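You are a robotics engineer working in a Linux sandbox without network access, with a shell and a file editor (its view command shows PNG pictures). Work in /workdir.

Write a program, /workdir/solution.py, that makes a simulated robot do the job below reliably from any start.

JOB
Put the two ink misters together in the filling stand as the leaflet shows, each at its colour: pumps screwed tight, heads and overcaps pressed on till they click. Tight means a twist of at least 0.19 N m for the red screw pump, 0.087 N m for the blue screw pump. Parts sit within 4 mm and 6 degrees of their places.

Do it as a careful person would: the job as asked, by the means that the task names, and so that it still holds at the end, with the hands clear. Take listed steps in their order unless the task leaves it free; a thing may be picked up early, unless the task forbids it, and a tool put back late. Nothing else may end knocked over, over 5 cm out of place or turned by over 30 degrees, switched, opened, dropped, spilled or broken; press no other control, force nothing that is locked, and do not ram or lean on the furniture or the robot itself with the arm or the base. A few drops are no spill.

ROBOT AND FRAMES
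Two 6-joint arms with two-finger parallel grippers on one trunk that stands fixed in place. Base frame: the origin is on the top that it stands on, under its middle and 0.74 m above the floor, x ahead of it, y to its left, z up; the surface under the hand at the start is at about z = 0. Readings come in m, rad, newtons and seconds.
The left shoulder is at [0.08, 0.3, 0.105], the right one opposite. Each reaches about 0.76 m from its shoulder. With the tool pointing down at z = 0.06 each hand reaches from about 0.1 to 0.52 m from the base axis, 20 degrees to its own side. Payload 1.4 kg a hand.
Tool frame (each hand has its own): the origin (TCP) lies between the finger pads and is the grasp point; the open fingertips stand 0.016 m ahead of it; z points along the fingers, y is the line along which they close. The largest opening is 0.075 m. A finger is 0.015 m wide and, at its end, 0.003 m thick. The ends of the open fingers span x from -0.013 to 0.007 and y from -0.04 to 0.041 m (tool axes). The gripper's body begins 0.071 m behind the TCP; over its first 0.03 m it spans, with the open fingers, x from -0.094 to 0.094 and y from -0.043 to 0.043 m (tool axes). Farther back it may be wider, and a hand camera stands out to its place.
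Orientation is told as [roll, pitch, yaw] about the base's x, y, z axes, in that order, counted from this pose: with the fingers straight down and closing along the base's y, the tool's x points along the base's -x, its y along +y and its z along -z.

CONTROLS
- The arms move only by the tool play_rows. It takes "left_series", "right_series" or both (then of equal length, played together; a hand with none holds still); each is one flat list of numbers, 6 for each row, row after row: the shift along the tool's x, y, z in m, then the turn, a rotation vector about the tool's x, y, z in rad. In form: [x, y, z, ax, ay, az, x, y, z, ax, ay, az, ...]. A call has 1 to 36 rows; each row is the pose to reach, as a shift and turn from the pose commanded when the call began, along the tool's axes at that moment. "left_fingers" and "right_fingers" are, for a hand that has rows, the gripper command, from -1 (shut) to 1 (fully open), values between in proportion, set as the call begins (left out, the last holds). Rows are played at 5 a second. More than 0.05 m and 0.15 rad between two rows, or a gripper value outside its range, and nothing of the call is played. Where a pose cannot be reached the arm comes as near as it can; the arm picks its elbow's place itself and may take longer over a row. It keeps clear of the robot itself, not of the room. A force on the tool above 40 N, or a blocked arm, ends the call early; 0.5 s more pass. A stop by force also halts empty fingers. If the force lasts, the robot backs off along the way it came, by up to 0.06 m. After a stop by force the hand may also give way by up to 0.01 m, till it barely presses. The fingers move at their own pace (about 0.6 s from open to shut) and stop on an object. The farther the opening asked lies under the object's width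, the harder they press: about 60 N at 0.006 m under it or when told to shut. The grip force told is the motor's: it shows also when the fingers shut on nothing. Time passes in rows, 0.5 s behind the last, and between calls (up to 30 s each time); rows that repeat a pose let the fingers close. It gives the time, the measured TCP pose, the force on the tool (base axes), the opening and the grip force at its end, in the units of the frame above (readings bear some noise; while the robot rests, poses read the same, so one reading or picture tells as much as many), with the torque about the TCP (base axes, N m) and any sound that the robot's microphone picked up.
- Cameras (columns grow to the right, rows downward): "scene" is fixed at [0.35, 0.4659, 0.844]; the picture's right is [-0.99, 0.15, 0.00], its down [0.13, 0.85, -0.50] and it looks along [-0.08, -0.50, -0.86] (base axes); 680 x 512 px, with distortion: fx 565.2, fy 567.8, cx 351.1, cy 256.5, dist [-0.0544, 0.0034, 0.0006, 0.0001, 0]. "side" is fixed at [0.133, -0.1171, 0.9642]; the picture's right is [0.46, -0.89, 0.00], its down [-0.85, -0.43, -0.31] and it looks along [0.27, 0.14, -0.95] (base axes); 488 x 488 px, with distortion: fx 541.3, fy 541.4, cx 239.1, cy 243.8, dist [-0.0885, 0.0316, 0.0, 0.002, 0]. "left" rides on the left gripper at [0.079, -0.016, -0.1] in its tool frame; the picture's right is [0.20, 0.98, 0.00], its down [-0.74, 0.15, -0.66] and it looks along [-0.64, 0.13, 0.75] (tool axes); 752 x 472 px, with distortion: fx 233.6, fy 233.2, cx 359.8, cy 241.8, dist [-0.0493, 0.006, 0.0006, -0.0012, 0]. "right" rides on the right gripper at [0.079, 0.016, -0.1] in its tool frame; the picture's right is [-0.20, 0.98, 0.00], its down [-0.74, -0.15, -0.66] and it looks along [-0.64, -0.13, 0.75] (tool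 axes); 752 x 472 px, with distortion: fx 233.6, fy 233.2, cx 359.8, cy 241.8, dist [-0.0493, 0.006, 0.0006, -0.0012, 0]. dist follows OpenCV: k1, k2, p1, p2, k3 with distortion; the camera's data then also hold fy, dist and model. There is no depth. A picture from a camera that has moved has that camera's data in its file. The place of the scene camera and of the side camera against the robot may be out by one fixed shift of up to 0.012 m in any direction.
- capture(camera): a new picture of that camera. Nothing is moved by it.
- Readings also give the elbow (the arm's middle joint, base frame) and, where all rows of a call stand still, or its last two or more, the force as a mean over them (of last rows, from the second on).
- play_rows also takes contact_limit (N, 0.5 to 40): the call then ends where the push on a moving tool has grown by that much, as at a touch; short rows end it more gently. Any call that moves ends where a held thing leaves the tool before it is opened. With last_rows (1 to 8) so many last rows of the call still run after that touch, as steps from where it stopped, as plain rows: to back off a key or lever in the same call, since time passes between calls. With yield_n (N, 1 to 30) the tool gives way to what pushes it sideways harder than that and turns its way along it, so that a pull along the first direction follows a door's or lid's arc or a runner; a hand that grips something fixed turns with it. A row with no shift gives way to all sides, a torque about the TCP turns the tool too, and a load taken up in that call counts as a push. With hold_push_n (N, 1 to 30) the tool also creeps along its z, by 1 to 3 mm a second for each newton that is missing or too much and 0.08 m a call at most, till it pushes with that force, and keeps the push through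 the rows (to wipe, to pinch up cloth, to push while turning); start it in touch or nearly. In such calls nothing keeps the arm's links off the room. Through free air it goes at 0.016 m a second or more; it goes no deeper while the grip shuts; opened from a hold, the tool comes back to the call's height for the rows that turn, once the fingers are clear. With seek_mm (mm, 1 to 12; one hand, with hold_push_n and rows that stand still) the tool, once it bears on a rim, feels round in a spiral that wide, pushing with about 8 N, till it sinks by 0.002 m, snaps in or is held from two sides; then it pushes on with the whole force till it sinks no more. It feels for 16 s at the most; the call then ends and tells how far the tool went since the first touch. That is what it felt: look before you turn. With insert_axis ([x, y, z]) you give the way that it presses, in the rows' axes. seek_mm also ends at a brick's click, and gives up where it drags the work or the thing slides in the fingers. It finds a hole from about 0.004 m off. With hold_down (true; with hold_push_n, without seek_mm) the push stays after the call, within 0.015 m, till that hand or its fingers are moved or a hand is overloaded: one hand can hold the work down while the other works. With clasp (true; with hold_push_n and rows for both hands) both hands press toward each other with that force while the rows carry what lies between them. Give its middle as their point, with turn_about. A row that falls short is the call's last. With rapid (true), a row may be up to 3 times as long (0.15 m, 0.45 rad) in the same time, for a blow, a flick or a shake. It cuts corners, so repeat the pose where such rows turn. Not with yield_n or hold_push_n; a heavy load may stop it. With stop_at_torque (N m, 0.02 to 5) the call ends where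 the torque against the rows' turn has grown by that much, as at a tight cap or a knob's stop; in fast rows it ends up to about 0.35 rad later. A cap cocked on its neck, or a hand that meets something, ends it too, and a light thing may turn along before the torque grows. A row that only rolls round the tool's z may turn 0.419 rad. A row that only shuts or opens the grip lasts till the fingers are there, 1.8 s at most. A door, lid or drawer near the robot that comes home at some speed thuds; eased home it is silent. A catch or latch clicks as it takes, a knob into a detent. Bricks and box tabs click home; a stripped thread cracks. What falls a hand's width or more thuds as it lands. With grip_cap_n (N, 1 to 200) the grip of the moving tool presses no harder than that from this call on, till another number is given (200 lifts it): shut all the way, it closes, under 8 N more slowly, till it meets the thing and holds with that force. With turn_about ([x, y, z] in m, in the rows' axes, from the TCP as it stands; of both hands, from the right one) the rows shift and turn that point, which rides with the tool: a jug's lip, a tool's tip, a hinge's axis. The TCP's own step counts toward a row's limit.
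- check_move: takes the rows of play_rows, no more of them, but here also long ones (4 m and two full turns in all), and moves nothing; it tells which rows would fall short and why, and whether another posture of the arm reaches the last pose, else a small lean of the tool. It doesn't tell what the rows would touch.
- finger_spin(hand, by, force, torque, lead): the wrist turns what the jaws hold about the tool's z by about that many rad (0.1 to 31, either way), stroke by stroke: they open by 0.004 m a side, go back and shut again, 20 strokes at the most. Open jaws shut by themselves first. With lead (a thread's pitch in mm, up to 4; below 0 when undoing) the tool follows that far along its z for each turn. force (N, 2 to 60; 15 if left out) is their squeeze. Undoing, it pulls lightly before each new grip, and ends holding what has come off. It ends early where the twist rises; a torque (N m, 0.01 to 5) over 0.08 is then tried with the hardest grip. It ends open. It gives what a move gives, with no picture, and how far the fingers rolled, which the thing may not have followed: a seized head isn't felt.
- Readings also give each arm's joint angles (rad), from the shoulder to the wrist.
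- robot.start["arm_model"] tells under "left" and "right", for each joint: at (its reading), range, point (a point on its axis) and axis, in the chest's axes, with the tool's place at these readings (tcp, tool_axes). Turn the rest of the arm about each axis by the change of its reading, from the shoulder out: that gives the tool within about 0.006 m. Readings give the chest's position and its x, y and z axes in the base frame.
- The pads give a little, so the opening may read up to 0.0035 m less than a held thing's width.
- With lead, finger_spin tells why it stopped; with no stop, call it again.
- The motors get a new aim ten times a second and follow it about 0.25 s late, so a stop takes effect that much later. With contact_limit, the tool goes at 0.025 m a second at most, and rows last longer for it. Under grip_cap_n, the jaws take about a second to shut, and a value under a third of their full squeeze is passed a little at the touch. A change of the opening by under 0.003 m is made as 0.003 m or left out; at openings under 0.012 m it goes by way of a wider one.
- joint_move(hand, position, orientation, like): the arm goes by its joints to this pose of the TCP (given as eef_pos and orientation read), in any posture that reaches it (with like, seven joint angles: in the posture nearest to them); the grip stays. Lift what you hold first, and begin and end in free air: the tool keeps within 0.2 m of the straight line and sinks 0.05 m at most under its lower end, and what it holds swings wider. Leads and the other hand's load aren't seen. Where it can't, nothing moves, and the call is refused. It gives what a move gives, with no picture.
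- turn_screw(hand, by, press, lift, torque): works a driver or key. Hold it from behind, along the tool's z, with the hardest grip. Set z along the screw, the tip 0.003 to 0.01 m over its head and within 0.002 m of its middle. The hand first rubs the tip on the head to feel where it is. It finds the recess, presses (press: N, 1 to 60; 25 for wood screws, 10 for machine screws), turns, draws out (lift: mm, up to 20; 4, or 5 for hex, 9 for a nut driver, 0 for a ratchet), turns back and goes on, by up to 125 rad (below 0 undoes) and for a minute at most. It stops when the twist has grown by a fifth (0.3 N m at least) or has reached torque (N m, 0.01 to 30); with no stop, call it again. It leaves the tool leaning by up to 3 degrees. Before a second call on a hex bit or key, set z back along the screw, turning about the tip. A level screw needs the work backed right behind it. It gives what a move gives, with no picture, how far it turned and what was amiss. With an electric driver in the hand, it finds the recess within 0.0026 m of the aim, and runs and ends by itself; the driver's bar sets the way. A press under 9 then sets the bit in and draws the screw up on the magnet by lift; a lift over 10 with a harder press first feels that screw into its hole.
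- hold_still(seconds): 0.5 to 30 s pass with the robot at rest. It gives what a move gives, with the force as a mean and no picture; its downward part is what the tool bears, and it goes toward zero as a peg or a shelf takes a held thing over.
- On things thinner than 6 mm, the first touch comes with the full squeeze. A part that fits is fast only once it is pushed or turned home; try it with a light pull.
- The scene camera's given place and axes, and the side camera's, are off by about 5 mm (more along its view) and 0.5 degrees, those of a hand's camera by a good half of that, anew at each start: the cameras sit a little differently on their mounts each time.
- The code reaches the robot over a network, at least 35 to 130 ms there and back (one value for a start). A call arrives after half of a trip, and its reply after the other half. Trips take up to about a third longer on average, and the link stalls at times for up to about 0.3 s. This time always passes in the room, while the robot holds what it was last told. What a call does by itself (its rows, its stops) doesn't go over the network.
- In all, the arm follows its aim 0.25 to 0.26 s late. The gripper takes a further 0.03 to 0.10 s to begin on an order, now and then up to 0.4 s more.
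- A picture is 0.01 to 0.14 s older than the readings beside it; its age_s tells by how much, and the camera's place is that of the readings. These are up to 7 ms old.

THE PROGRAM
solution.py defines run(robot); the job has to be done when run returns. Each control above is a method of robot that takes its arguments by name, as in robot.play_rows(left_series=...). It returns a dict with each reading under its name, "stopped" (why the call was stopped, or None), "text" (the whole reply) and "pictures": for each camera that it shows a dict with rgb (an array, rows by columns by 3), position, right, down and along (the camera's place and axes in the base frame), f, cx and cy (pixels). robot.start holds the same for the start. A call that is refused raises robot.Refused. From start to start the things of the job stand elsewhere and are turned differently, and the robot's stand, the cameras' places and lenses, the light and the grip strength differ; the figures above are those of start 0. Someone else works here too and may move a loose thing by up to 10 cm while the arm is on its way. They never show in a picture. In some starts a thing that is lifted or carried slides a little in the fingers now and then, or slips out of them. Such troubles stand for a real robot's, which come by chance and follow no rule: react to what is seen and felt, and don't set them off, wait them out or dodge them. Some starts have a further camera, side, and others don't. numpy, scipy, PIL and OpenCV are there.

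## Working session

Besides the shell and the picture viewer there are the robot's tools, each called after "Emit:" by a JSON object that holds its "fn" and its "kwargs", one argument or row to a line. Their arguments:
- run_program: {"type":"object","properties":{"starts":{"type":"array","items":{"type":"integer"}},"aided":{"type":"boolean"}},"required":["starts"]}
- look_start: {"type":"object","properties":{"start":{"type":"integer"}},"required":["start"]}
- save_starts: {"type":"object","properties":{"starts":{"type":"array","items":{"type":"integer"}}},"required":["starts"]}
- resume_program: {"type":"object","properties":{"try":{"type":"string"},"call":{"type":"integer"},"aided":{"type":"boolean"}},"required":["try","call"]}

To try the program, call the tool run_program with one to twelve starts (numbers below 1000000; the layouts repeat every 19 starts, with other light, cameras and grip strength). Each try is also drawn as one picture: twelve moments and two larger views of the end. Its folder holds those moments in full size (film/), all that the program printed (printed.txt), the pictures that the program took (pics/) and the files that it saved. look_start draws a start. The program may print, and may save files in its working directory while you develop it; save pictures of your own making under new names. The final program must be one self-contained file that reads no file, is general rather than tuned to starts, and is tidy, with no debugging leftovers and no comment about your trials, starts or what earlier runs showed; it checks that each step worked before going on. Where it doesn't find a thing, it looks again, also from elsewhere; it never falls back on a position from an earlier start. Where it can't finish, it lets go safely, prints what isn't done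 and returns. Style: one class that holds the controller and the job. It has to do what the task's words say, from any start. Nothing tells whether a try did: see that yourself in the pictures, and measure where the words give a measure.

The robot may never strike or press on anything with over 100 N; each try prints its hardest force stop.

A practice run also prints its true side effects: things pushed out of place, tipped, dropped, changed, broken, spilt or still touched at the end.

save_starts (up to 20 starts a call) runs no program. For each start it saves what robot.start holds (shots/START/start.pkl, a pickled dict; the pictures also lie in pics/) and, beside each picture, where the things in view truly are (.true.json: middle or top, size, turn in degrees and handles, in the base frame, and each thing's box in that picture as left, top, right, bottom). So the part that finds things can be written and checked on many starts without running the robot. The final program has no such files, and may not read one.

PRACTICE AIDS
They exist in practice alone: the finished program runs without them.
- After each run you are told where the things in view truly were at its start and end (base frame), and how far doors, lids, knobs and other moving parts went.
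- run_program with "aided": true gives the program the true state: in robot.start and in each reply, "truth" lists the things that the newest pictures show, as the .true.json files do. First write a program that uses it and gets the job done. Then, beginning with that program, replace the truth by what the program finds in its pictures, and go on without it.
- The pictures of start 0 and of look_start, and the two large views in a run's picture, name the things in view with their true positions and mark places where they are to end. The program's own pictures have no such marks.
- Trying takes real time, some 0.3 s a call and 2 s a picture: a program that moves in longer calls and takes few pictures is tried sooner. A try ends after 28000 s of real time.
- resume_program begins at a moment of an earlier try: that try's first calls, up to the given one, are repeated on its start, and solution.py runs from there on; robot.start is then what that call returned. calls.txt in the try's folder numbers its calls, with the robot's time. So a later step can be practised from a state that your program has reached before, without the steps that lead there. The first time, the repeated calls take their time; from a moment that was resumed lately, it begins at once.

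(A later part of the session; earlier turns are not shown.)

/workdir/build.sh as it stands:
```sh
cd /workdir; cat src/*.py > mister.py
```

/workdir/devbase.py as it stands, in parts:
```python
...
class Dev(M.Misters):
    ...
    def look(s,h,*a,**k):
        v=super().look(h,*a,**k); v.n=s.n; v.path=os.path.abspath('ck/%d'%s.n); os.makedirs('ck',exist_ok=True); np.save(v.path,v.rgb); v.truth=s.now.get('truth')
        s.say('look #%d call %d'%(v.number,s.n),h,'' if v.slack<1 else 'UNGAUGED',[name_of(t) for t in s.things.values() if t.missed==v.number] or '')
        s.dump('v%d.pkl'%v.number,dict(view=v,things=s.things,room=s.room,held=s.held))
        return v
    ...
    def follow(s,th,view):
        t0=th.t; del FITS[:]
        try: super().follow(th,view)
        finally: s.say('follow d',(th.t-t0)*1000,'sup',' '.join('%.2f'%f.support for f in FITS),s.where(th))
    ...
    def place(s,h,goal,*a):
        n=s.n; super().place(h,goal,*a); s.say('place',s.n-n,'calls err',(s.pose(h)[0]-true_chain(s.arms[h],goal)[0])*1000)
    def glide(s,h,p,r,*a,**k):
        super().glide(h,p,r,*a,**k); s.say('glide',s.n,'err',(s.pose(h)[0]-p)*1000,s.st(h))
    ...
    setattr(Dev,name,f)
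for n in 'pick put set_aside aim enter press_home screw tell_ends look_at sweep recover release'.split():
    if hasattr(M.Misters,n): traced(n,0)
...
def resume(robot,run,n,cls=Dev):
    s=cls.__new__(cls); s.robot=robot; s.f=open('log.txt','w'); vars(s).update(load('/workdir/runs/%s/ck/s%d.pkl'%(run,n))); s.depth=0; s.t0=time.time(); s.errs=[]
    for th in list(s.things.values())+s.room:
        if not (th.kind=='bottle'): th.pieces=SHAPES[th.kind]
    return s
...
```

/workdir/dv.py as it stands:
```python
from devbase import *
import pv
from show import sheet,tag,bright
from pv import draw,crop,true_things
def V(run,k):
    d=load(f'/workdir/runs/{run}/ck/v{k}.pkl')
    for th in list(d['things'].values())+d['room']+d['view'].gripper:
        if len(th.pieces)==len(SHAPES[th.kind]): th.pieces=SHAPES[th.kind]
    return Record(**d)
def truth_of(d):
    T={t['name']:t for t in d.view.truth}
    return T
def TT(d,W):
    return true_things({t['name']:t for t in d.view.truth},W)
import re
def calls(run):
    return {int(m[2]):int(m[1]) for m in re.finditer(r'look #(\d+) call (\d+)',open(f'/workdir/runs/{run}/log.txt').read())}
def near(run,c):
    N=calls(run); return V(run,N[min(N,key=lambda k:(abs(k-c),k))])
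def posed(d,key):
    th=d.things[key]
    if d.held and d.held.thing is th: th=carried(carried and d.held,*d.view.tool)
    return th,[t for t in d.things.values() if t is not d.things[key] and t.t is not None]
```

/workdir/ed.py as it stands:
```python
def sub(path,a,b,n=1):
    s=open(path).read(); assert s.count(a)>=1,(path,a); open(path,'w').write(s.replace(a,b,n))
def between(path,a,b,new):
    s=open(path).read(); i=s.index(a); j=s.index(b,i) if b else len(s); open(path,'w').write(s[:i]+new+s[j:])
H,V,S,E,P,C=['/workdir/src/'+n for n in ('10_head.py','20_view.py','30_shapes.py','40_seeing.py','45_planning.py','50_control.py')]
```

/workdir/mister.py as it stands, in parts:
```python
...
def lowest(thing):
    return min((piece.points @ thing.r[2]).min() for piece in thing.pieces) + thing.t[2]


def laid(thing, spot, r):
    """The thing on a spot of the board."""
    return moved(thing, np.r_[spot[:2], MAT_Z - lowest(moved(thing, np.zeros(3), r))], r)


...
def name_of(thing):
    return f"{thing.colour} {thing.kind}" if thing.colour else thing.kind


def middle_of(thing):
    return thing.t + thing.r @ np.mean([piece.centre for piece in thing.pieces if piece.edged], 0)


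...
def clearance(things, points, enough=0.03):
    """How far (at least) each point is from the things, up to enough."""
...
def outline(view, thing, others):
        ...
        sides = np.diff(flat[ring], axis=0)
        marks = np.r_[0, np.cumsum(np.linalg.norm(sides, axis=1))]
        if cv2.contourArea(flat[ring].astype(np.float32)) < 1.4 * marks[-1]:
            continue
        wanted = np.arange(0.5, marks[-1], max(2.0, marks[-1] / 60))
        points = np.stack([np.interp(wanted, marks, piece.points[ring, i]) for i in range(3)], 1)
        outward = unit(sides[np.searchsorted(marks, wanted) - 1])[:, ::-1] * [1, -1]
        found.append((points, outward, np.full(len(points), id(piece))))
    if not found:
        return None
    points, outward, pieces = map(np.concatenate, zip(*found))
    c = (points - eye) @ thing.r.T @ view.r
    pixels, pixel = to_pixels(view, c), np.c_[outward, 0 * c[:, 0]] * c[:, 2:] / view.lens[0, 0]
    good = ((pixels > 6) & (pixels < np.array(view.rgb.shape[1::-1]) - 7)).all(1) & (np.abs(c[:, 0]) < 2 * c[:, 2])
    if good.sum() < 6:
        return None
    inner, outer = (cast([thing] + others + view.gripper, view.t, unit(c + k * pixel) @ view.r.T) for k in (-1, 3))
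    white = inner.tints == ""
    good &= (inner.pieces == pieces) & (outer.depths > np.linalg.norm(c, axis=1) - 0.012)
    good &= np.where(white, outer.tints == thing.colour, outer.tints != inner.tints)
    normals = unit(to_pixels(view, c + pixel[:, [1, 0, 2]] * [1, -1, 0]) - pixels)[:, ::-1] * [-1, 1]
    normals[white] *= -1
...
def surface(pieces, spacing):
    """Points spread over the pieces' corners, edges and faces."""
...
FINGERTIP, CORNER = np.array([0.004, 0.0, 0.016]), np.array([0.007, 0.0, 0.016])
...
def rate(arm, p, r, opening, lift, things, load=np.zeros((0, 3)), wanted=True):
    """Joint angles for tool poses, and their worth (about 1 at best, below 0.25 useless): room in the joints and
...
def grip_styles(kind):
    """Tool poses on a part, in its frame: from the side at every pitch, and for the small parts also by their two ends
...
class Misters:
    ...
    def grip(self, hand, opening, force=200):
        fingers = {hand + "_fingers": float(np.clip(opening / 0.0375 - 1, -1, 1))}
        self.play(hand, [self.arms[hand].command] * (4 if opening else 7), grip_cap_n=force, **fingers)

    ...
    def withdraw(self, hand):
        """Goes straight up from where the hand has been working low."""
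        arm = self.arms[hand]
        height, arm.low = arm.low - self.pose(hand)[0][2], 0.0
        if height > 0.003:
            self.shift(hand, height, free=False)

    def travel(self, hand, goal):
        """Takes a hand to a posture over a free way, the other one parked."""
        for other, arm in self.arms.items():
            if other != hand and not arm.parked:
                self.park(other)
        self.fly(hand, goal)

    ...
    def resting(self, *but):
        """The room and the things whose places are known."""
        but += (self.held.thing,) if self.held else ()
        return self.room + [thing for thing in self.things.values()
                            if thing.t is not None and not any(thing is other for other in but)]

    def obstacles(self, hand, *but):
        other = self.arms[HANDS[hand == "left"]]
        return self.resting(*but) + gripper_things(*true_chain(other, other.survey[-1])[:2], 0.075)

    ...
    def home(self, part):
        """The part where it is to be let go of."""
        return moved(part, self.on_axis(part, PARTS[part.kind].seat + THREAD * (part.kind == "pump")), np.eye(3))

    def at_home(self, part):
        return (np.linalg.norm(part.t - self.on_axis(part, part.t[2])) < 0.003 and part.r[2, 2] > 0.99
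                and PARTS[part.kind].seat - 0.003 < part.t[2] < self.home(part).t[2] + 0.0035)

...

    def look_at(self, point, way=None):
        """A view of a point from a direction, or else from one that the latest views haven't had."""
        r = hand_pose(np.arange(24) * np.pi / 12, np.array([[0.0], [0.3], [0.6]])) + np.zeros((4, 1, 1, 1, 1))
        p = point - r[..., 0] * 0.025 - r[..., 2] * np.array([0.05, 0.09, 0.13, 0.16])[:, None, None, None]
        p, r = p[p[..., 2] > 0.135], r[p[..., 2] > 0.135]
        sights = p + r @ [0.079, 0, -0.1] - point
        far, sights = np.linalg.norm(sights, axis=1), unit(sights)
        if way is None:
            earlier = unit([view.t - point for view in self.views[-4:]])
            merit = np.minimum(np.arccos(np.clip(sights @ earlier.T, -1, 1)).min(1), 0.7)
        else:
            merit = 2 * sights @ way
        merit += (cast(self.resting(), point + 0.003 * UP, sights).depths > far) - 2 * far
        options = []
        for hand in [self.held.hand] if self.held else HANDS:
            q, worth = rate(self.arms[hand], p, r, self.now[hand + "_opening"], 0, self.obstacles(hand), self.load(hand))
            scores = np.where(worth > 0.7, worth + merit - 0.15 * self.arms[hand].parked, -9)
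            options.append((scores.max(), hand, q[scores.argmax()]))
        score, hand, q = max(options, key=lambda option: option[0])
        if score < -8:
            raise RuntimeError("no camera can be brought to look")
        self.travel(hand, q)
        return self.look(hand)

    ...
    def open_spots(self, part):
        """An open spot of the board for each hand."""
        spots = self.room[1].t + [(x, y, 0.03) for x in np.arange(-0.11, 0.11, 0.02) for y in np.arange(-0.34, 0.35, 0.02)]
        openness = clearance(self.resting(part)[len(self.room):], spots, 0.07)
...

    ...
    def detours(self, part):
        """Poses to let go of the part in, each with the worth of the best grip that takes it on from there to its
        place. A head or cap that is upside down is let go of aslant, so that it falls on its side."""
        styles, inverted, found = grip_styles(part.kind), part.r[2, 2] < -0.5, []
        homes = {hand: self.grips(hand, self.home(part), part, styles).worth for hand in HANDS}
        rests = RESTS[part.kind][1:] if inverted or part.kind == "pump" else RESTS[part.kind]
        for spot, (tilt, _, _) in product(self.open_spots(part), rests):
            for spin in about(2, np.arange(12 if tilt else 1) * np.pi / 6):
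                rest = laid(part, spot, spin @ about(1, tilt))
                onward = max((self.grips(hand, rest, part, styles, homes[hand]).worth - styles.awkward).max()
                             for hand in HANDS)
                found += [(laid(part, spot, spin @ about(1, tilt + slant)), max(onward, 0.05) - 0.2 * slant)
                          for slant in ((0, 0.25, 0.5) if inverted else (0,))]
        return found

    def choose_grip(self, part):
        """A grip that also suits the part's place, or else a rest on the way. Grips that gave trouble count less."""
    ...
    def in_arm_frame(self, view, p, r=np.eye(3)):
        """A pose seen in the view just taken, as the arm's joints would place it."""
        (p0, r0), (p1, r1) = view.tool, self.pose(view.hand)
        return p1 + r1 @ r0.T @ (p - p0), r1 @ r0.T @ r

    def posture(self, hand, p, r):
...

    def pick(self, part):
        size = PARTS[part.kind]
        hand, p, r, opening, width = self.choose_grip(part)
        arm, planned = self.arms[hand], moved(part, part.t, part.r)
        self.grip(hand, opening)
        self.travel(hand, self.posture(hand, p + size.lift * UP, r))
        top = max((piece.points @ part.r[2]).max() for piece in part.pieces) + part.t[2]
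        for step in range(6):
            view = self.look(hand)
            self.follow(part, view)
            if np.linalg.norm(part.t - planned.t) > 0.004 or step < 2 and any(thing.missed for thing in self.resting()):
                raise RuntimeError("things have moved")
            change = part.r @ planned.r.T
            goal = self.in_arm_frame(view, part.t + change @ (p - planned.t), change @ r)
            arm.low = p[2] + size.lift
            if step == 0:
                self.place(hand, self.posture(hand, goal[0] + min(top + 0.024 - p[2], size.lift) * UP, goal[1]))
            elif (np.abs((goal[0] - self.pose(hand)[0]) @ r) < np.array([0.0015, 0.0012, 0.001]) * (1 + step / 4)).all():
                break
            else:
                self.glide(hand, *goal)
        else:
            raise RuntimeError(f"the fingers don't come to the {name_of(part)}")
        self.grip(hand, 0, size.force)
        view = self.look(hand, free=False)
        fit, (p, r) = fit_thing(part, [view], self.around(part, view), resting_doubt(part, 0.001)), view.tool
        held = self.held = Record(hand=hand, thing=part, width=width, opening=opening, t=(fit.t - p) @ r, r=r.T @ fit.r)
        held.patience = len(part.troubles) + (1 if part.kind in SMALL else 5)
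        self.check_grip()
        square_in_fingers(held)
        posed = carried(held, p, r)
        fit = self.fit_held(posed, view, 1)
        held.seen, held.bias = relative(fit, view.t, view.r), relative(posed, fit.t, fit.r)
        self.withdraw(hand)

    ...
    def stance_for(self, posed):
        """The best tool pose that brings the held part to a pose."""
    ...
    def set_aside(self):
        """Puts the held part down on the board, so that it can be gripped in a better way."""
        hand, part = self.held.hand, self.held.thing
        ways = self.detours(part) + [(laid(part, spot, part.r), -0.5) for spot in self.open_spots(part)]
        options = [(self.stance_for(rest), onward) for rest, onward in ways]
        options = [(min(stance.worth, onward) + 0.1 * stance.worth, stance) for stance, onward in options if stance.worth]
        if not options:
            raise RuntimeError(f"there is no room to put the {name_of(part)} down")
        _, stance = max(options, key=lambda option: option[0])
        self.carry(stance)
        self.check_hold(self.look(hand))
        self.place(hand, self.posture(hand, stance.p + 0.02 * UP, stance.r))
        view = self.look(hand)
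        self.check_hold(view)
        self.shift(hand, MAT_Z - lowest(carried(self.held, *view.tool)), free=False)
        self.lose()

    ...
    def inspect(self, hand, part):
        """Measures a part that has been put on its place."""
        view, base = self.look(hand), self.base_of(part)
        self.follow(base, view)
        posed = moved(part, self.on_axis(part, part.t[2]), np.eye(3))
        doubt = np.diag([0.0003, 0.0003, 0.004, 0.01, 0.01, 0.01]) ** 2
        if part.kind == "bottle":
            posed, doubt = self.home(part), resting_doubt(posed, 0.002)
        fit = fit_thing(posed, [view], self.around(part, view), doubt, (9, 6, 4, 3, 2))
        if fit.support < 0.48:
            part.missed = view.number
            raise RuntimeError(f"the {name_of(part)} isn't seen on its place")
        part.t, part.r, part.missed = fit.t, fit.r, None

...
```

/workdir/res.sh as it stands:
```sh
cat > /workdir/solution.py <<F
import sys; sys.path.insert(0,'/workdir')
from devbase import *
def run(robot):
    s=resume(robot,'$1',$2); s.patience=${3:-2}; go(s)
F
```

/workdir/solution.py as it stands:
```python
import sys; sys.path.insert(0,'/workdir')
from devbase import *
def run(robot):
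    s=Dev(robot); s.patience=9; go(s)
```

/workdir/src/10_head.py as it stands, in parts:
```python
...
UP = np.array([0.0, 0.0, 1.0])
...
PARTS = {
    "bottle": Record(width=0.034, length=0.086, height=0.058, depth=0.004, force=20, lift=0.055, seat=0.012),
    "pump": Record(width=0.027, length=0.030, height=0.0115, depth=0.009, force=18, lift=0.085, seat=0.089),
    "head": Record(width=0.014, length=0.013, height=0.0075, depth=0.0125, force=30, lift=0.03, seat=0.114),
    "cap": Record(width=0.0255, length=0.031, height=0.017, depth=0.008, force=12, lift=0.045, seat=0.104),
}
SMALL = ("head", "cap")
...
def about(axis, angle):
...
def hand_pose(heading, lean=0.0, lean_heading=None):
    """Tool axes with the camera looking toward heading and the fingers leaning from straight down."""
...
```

View /workdir/view/a.png

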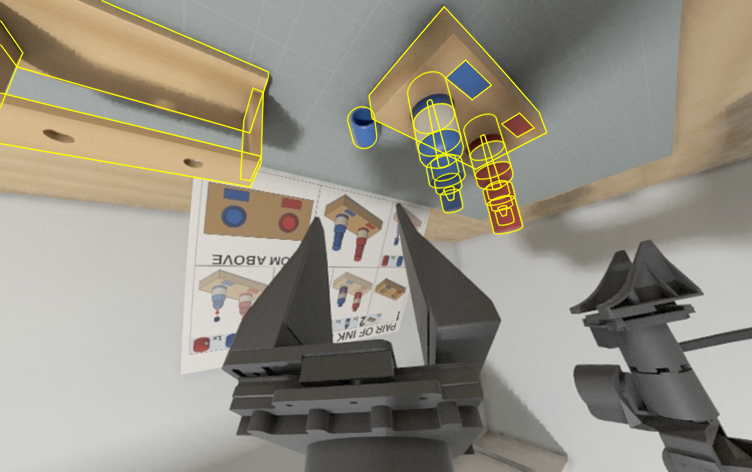

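```bash
cd /workdir && cat > /tmp/e3.py <<'E'
from ed import *
sub(C,'''                          for slant in ((0, 0.25, 0.5) if inverted else (0,))]
        return found
''','''                          for slant in ((0, 0.25, 0.5) if inverted else (0,))]
        return found + [(laid(part, spot, part.r), -0.5) for spot in spots]
''')
sub(C,'''        for spot, (tilt, _, _) in product(self.open_spots(part), rests):''','''        for spot, (tilt, _, _) in product(spots, rests):''')
sub(C,'''styles, inverted, found = grip_styles(part.kind), part.r[2, 2] < -0.5, []''','''styles, spots, inverted, found = grip_styles(part.kind), self.open_spots(part), part.r[2, 2] < -0.5, []''')
sub(C,'''        ways = self.detours(part) + [(laid(part, spot, part.r), -0.5) for spot in self.open_spots(part)]
        options = [(self.stance_for(rest), onward) for rest, onward in ways]
''','''        options = [(self.stance_for(rest), onward) for rest, onward in self.detours(part)]
''')
sub(C,'''        if not found:
            raise RuntimeError(f"there is no room to grip the {name_of(part)}")
        _, hand, k = max(found)
        self.choice = hand, k
        return hand, picks[hand].p[k], picks[hand].r[k], picks[hand].opening[k], styles.width[k]
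''','''        if found:
            _, hand, k = max(found)
            self.choice = hand, k
            return hand, picks[hand].p[k], picks[hand].r[k], picks[hand].opening[k], styles.width[k]

    def choose_nudge(self, part):
        """A free way to push a part toward the open: the hand, the tool's pose behind the part, and its shift."""
        middle, things = middle_of(part), self.resting(part)[len(self.room):]
        cloud = surface(part.pieces, 0.008) @ part.r.T + part.t + 0.002 * UP
        ways = about(2, np.arange(24) * np.pi / 12)[:, 0]
        gaps = clearance(things, cloud + ways[:, None, None] * np.linspace(0, 0.04, 5)[:, None, None]).min(-1)
        ways = ways[gaps.min(1) > min(gaps[0, 0], 0.0015) - 0.0005]
        ends = middle + 0.04 * ways
        merit = clearance(things, ends, 0.07) - 0.5 * np.linalg.norm(ends[:, None] - self.open_spots(part), axis=2).min(1)
        r = hand_pose(np.arange(12)[:, None, None] * np.pi / 6, np.array([[0.15], [0.45], [0.75]]),
                      np.arange(8) * np.pi / 4).reshape(-1, 3, 3)
        for way in ways[np.argsort(-merit)]:
            tips = middle - way * (((middle - cloud) @ way).max() + 0.012)
            p, options = np.r_[tips[:2], lowest(part) + 0.006] - r[..., 2] * FINGERTIP[2], []
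            for hand, arm in self.arms.items():
                first, worth = rate(arm, p, r, 0, 0.04, self.obstacles(hand))
                for reach in (0.025, 0.05):
                    q, then = rate(arm, p + reach * way, r, 0, 0.04, self.obstacles(hand, part), wanted=worth > 0)
                    worth = np.minimum(worth, then) * (np.abs(q - first).max(1) < 0.8)
                options.append((worth.max(), hand, worth.argmax()))
            worth, hand, k = max(options)
            if worth > 0.4:
                return hand, p[k], r[k], 0.05 * way
        raise RuntimeError(f"there is no room to get at the {name_of(part)}")

    def nudge(self, part):
        """Pushes a part that can't be gripped along its floor with the shut fingertips."""
        if part.kind not in SMALL and part.r[2, 2] > 0.9:
            raise RuntimeError(f"there is no room to grip the {name_of(part)}")
        hand, p, r, shift = self.choose_nudge(part)
        self.grip(hand, 0, 20)
        self.travel(hand, self.posture(hand, p + 0.04 * UP, r))
        self.arms[hand].low = p[2] + 0.04
        self.place(hand, self.posture(hand, p + 0.035 * UP, r))
        self.confirm(part, self.look(hand), part.t)
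        p, r = self.in_arm_frame(self.views[-1], p, r)
        part.missed = self.pictures + 1
        self.place(hand, self.posture(hand, p, r))
        self.glide(hand, p + shift, r, free=False)
        self.withdraw(hand)
''')
sub(C,'''        size = PARTS[part.kind]
        hand, p, r, opening, width = self.choose_grip(part)
''','''        size, plan = PARTS[part.kind], self.choose_grip(part)
        if not plan:
            return self.nudge(part)
        hand, p, r, opening, width = plan
''')
sub(C,'''            self.follow(part, view)
            if np.linalg.norm(part.t - planned.t) > 0.004 or step < 2 and any(thing.missed for thing in self.resting()):
                raise RuntimeError("things have moved")
''','''            self.confirm(part, view, planned.t, step < 2)
''')
sub(C,'''    def look_at(self''','''    def confirm(self, part, view, planned, others_too=True):
        """Makes sure that a plan still holds."""
        self.follow(part, view)
        if np.linalg.norm(part.t - planned) > 0.004 or others_too and any(thing.missed for thing in self.resting()):
            raise RuntimeError("things have moved")

    def look_at(self''')
sub(C,'''        if fit.support < 0.48:
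            part.missed''','''        if fit.support < 0.48 or not self.at_home(fit):
            part.missed''')
sub(C,'''< self.home(part).t[2] + 0.0035)''','''< self.home(part).t[2] + 0.0035 + 0.001 * (part.kind == "cap"))''')
sub(C,'held.patience = len(part.troubles) + (1 if part.kind in SMALL else 5)','held.patience = len(part.troubles) + (1 if part.kind in SMALL else 5)')
E
PYTHONPATH=. python3 /tmp/e3.py; sh build.sh; sed -i "s/for n in 'pick put/for n in 'nudge pick put/" devbase.py; cat > t5.py <<'E'
from dv import *
class R: pass
s=resume(R(),'044_start18',425); os.remove('log.txt'); s.f=sys.stdout
part=s.things['cap','blue']; t0=time.time(); print(s.choose_grip(part)); h,p,r,sh=s.choose_nudge(part); print(h,p*1000,r[:,2]*100,sh*1000,time.time()-t0)
E
OMP_NUM_THREADS=1 python3 t5.py; sh res.sh 044_start18 425 6
```

```text
None
right [399.19  -3.75  30.02] [  0.    14.94 -98.88] [ 12.94 -48.3    0.  ] 3.961278200149536
```

```bash
cd /workdir && cat solution.py && cat res.sh fresh.sh && cat devbase.py && wc -l src/*.py mister.py
```

```text
import sys; sys.path.insert(0,'/workdir')
from devbase import *
def run(robot):
    s=resume(robot,'044_start18',425); s.patience=6; go(s)
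cat > /workdir/solution.py <<F
import sys; sys.path.insert(0,'/workdir')
from devbase import *
def run(robot):
    s=resume(robot,'$1',$2); s.patience=${3:-2}; go(s)
F
cat > /workdir/solution.py <<F
import sys; sys.path.insert(0,'/workdir')
from devbase import *
def run(robot):
    s=Dev(robot); s.patience=${1:-2}; go(s)
F
import sys,pickle,time,os,traceback,functools
sys.path.insert(0,'/workdir')
import mister as M
from mister import *
np.set_printoptions(precision=1,suppress=True,linewidth=220)
KNOWN=('time_s','chest','taken','truth')+tuple(h+'_'+k for h in HANDS for k in ('eef','ori','force','mo','op','grip','joint','elb','mean'))+('left joints allow','right joints allow')
KIND={'stand':'stand','bottle':'bottle','pump':'pump','head':'head','overcap':'cap','rack':'rack'}
MID={'stand':15,'bottle':43,'pump':-16.5,'head':6.5,'cap':15.5,'rack':37}
def fmt(x):
    if isinstance(x,Record) and hasattr(x,'kind'): return name_of(x).replace(' ','_')
    if isinstance(x,Record): return '.'
    if isinstance(x,np.ndarray): return '.' if x.size>3 else str(x*1000)
    if isinstance(x,float): return '%.4g'%x
    return str(x)[:60]
class Saver(pickle.Pickler):
    def persistent_id(s,o):
        if isinstance(o,np.ndarray) and o.dtype==np.uint8 and o.ndim==3: return s.ids.get(id(o))
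class Loader(pickle.Unpickler):
    def persistent_load(s,pid):
        im=np.load(pid[0]+'.npy'); return blur(im,0.7) if pid[1] else im
def load(path): return Loader(open(path,'rb')).load()
class Dev(M.Misters):
    patience=2
    def __init__(s,robot):
        s.f=open('log.txt','w'); s.n=0; s.depth=0; s.tr={}; s.errs=[]; s.t0=time.time()
        super().__init__(robot)
    def say(s,*a): print(' '*s.depth+' '.join(str(x) for x in a),file=s.f,flush=True)
    def call(s,name,**k):
        s.n+=1
        try: r=super().call(name,**k)
        except RuntimeError: s.n-=0; raise
        for t in r.get('truth') or []: s.tr[t['name']]=t
        extra=[l for l in r['text'].split('\n') if not l.startswith(KNOWN)]
        if extra or r['stopped']: s.say('[%d %s]'%(s.n,name),r['stopped'],str(extra)[:300])
        return r
    def look(s,h,*a,**k):
        v=super().look(h,*a,**k); v.n=s.n; v.path=os.path.abspath('ck/%d'%s.n); os.makedirs('ck',exist_ok=True); np.save(v.path,v.rgb); v.truth=s.now.get('truth')
        s.say('look #%d call %d'%(v.number,s.n),h,'' if v.slack<1 else 'UNGAUGED',[name_of(t) for t in s.things.values() if t.missed==v.number] or '')
        s.dump('v%d.pkl'%v.number,dict(view=v,things=s.things,room=s.room,held=s.held))
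        return v
    def dump(s,name,d):
        os.makedirs('ck',exist_ok=True); p=Saver(open('ck/'+name,'wb')); p.ids={}
        for v in s.views:
            if hasattr(v,'path'): p.ids[id(v.rgb)]=(v.path,0); p.ids[id(v.smooth)]=(v.path,1)
        p.dump(d)
    def checkpoint(s):
        d={k:v for k,v in vars(s).items() if k not in ('robot','f')}; d['now']=dict(d['now'],pictures=None); s.dump('s%d.pkl'%s.n,d)
    def true(s,th):
        """true foot and axis in the job's frame"""
        def get(th):
            for n,t in s.tr.items():
                if KIND.get(n.split()[-1])==th.kind and (th.colour is None or n.startswith(th.colour)): return t
        t,st=get(th),s.things.get(('stand',None))
        if not t or st is None or st.t is None or not get(st): return ''
        w=(st.t-get(st)['centre'])*[1,1,0]; ax=(about(2,np.radians(t['yaw']))@about(1,np.radians(t['tilt'])))[:,2]
        return 'TRUE %s t%s y%.0f'%((np.array(t['centre'])+w-ax*MID[th.kind]/1000)*1000,t['tilt'],t['yaw'])
    def where(s,th): return '%s %s t%.1f %s'%(name_of(th),th.t*1000,np.degrees(np.arccos(np.clip(th.r[2,2],-1,1))),s.true(th))
    def st(s,h):
        p,r=s.pose(h); return 'p %s l%.0f F %s Mz %s op %.1f g%.0f'%(p*1000,np.degrees(np.arccos(-r[2,2])),np.array(s.now[h+'_force']),s.now[h+'_moment'][2],s.now[h+'_opening']*1000,s.now[h+'_grip_force'])
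    def survey(s):
        if not s.things: super().survey()
    def advance(s,part):
        s.checkpoint(); s.say('== CK %d t=%.0f real %.0f'%(s.n,s.now['time_s'],time.time()-s.t0),name_of(part))
        try: super().advance(part)
        except RuntimeError as e: s.say('!! ',e); s.errs.append('%d:%s'%(s.n,e)); assert len(s.errs)<s.patience,'patience'; raise
    def check_hold(s,view):
        h=s.held; t0,r0,seen=h.t,h.r,h.seen; del FITS[:]; super().check_hold(view)
        s.say('hold',*(['SLID',(h.t-t0)*1000,np.degrees(turn_of(h.r@r0.T))] if np.linalg.norm(h.t-t0)>0.001 or np.linalg.norm(turn_of(h.r@r0.T))>0.02 else []),'sup',' '.join('%.2f'%f.support for f in FITS),'/%d'%FITS[0].expected,s.where(carried(h,*view.tool)))
    def follow(s,th,view):
        t0=th.t; del FITS[:]
        try: super().follow(th,view)
        finally: s.say('follow d',(th.t-t0)*1000,'sup',' '.join('%.2f'%f.support for f in FITS),s.where(th))
    def inspect(s,h,th):
        try: super().inspect(h,th)
        finally: s.say('inspect sup %.2f/%d'%(FITS[-1].support,FITS[-1].expected),s.where(th),s.rel(th))
    def rel(s,th):
        if th.kind!='pump' or not s.tr: return ''
        y=(s.tr[th.colour+' screw pump']['yaw']-s.tr[th.colour+' spray bottle']['yaw'])%360; y0=vars(th).setdefault('y0',y)
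        return 'REL %d'%((y-y0+180)%360-180)
    def find(s,th):
        super().find(th); s.say('found',s.where(th))
    def place(s,h,goal,*a):
        n=s.n; super().place(h,goal,*a); s.say('place',s.n-n,'calls err',(s.pose(h)[0]-true_chain(s.arms[h],goal)[0])*1000)
    def glide(s,h,p,r,*a,**k):
        super().glide(h,p,r,*a,**k); s.say('glide',s.n,'err',(s.pose(h)[0]-p)*1000,s.st(h))
FITS=[]
_fit=M.fit_thing
def fit_thing(*a,**k):
    f=_fit(*a,**k); FITS.append(f); del FITS[:-8]; return f
M.fit_thing=fit_thing
def traced(name,state):
    base=getattr(M.Misters,name)
    def f(s,*a,**k):
        if not state: s.say(name,*map(fmt,a))
        s.depth+=1
        try: r=base(s,*a,**k)
        finally: s.depth-=1
        if state: s.say(name,s.n,*map(fmt,a),*([] if r is None else ['->',fmt(r)]),s.st(a[0]))
        return r
    setattr(Dev,name,f)
for n in 'nudge pick put set_aside aim enter press_home screw tell_ends look_at sweep recover release'.split():
    if hasattr(M.Misters,n): traced(n,0)
for n in 'grip swing push fly stroke'.split(): traced(n,1)
def resume(robot,run,n,cls=Dev):
    s=cls.__new__(cls); s.robot=robot; s.f=open('log.txt','w'); vars(s).update(load('/workdir/runs/%s/ck/s%d.pkl'%(run,n))); s.depth=0; s.t0=time.time(); s.errs=[]
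    for th in list(s.things.values())+s.room:
        if not (th.kind=='bottle'): th.pieces=SHAPES[th.kind]
    return s
def go(s):
    try: s.work()
    except Exception: traceback.print_exc(file=s.f); print(traceback.format_exc()[-300:])
    s.checkpoint(); print('calls',s.n,'t %.0f'%s.now['time_s'],'; '.join(s.errs)[:400])
   191 src/10_head.py
   185 src/20_view.py
   148 src/30_shapes.py
   221 src/40_seeing.py
   134 src/45_planning.py
   843 src/50_control.py
  1722 mister.py
  3444 total
```

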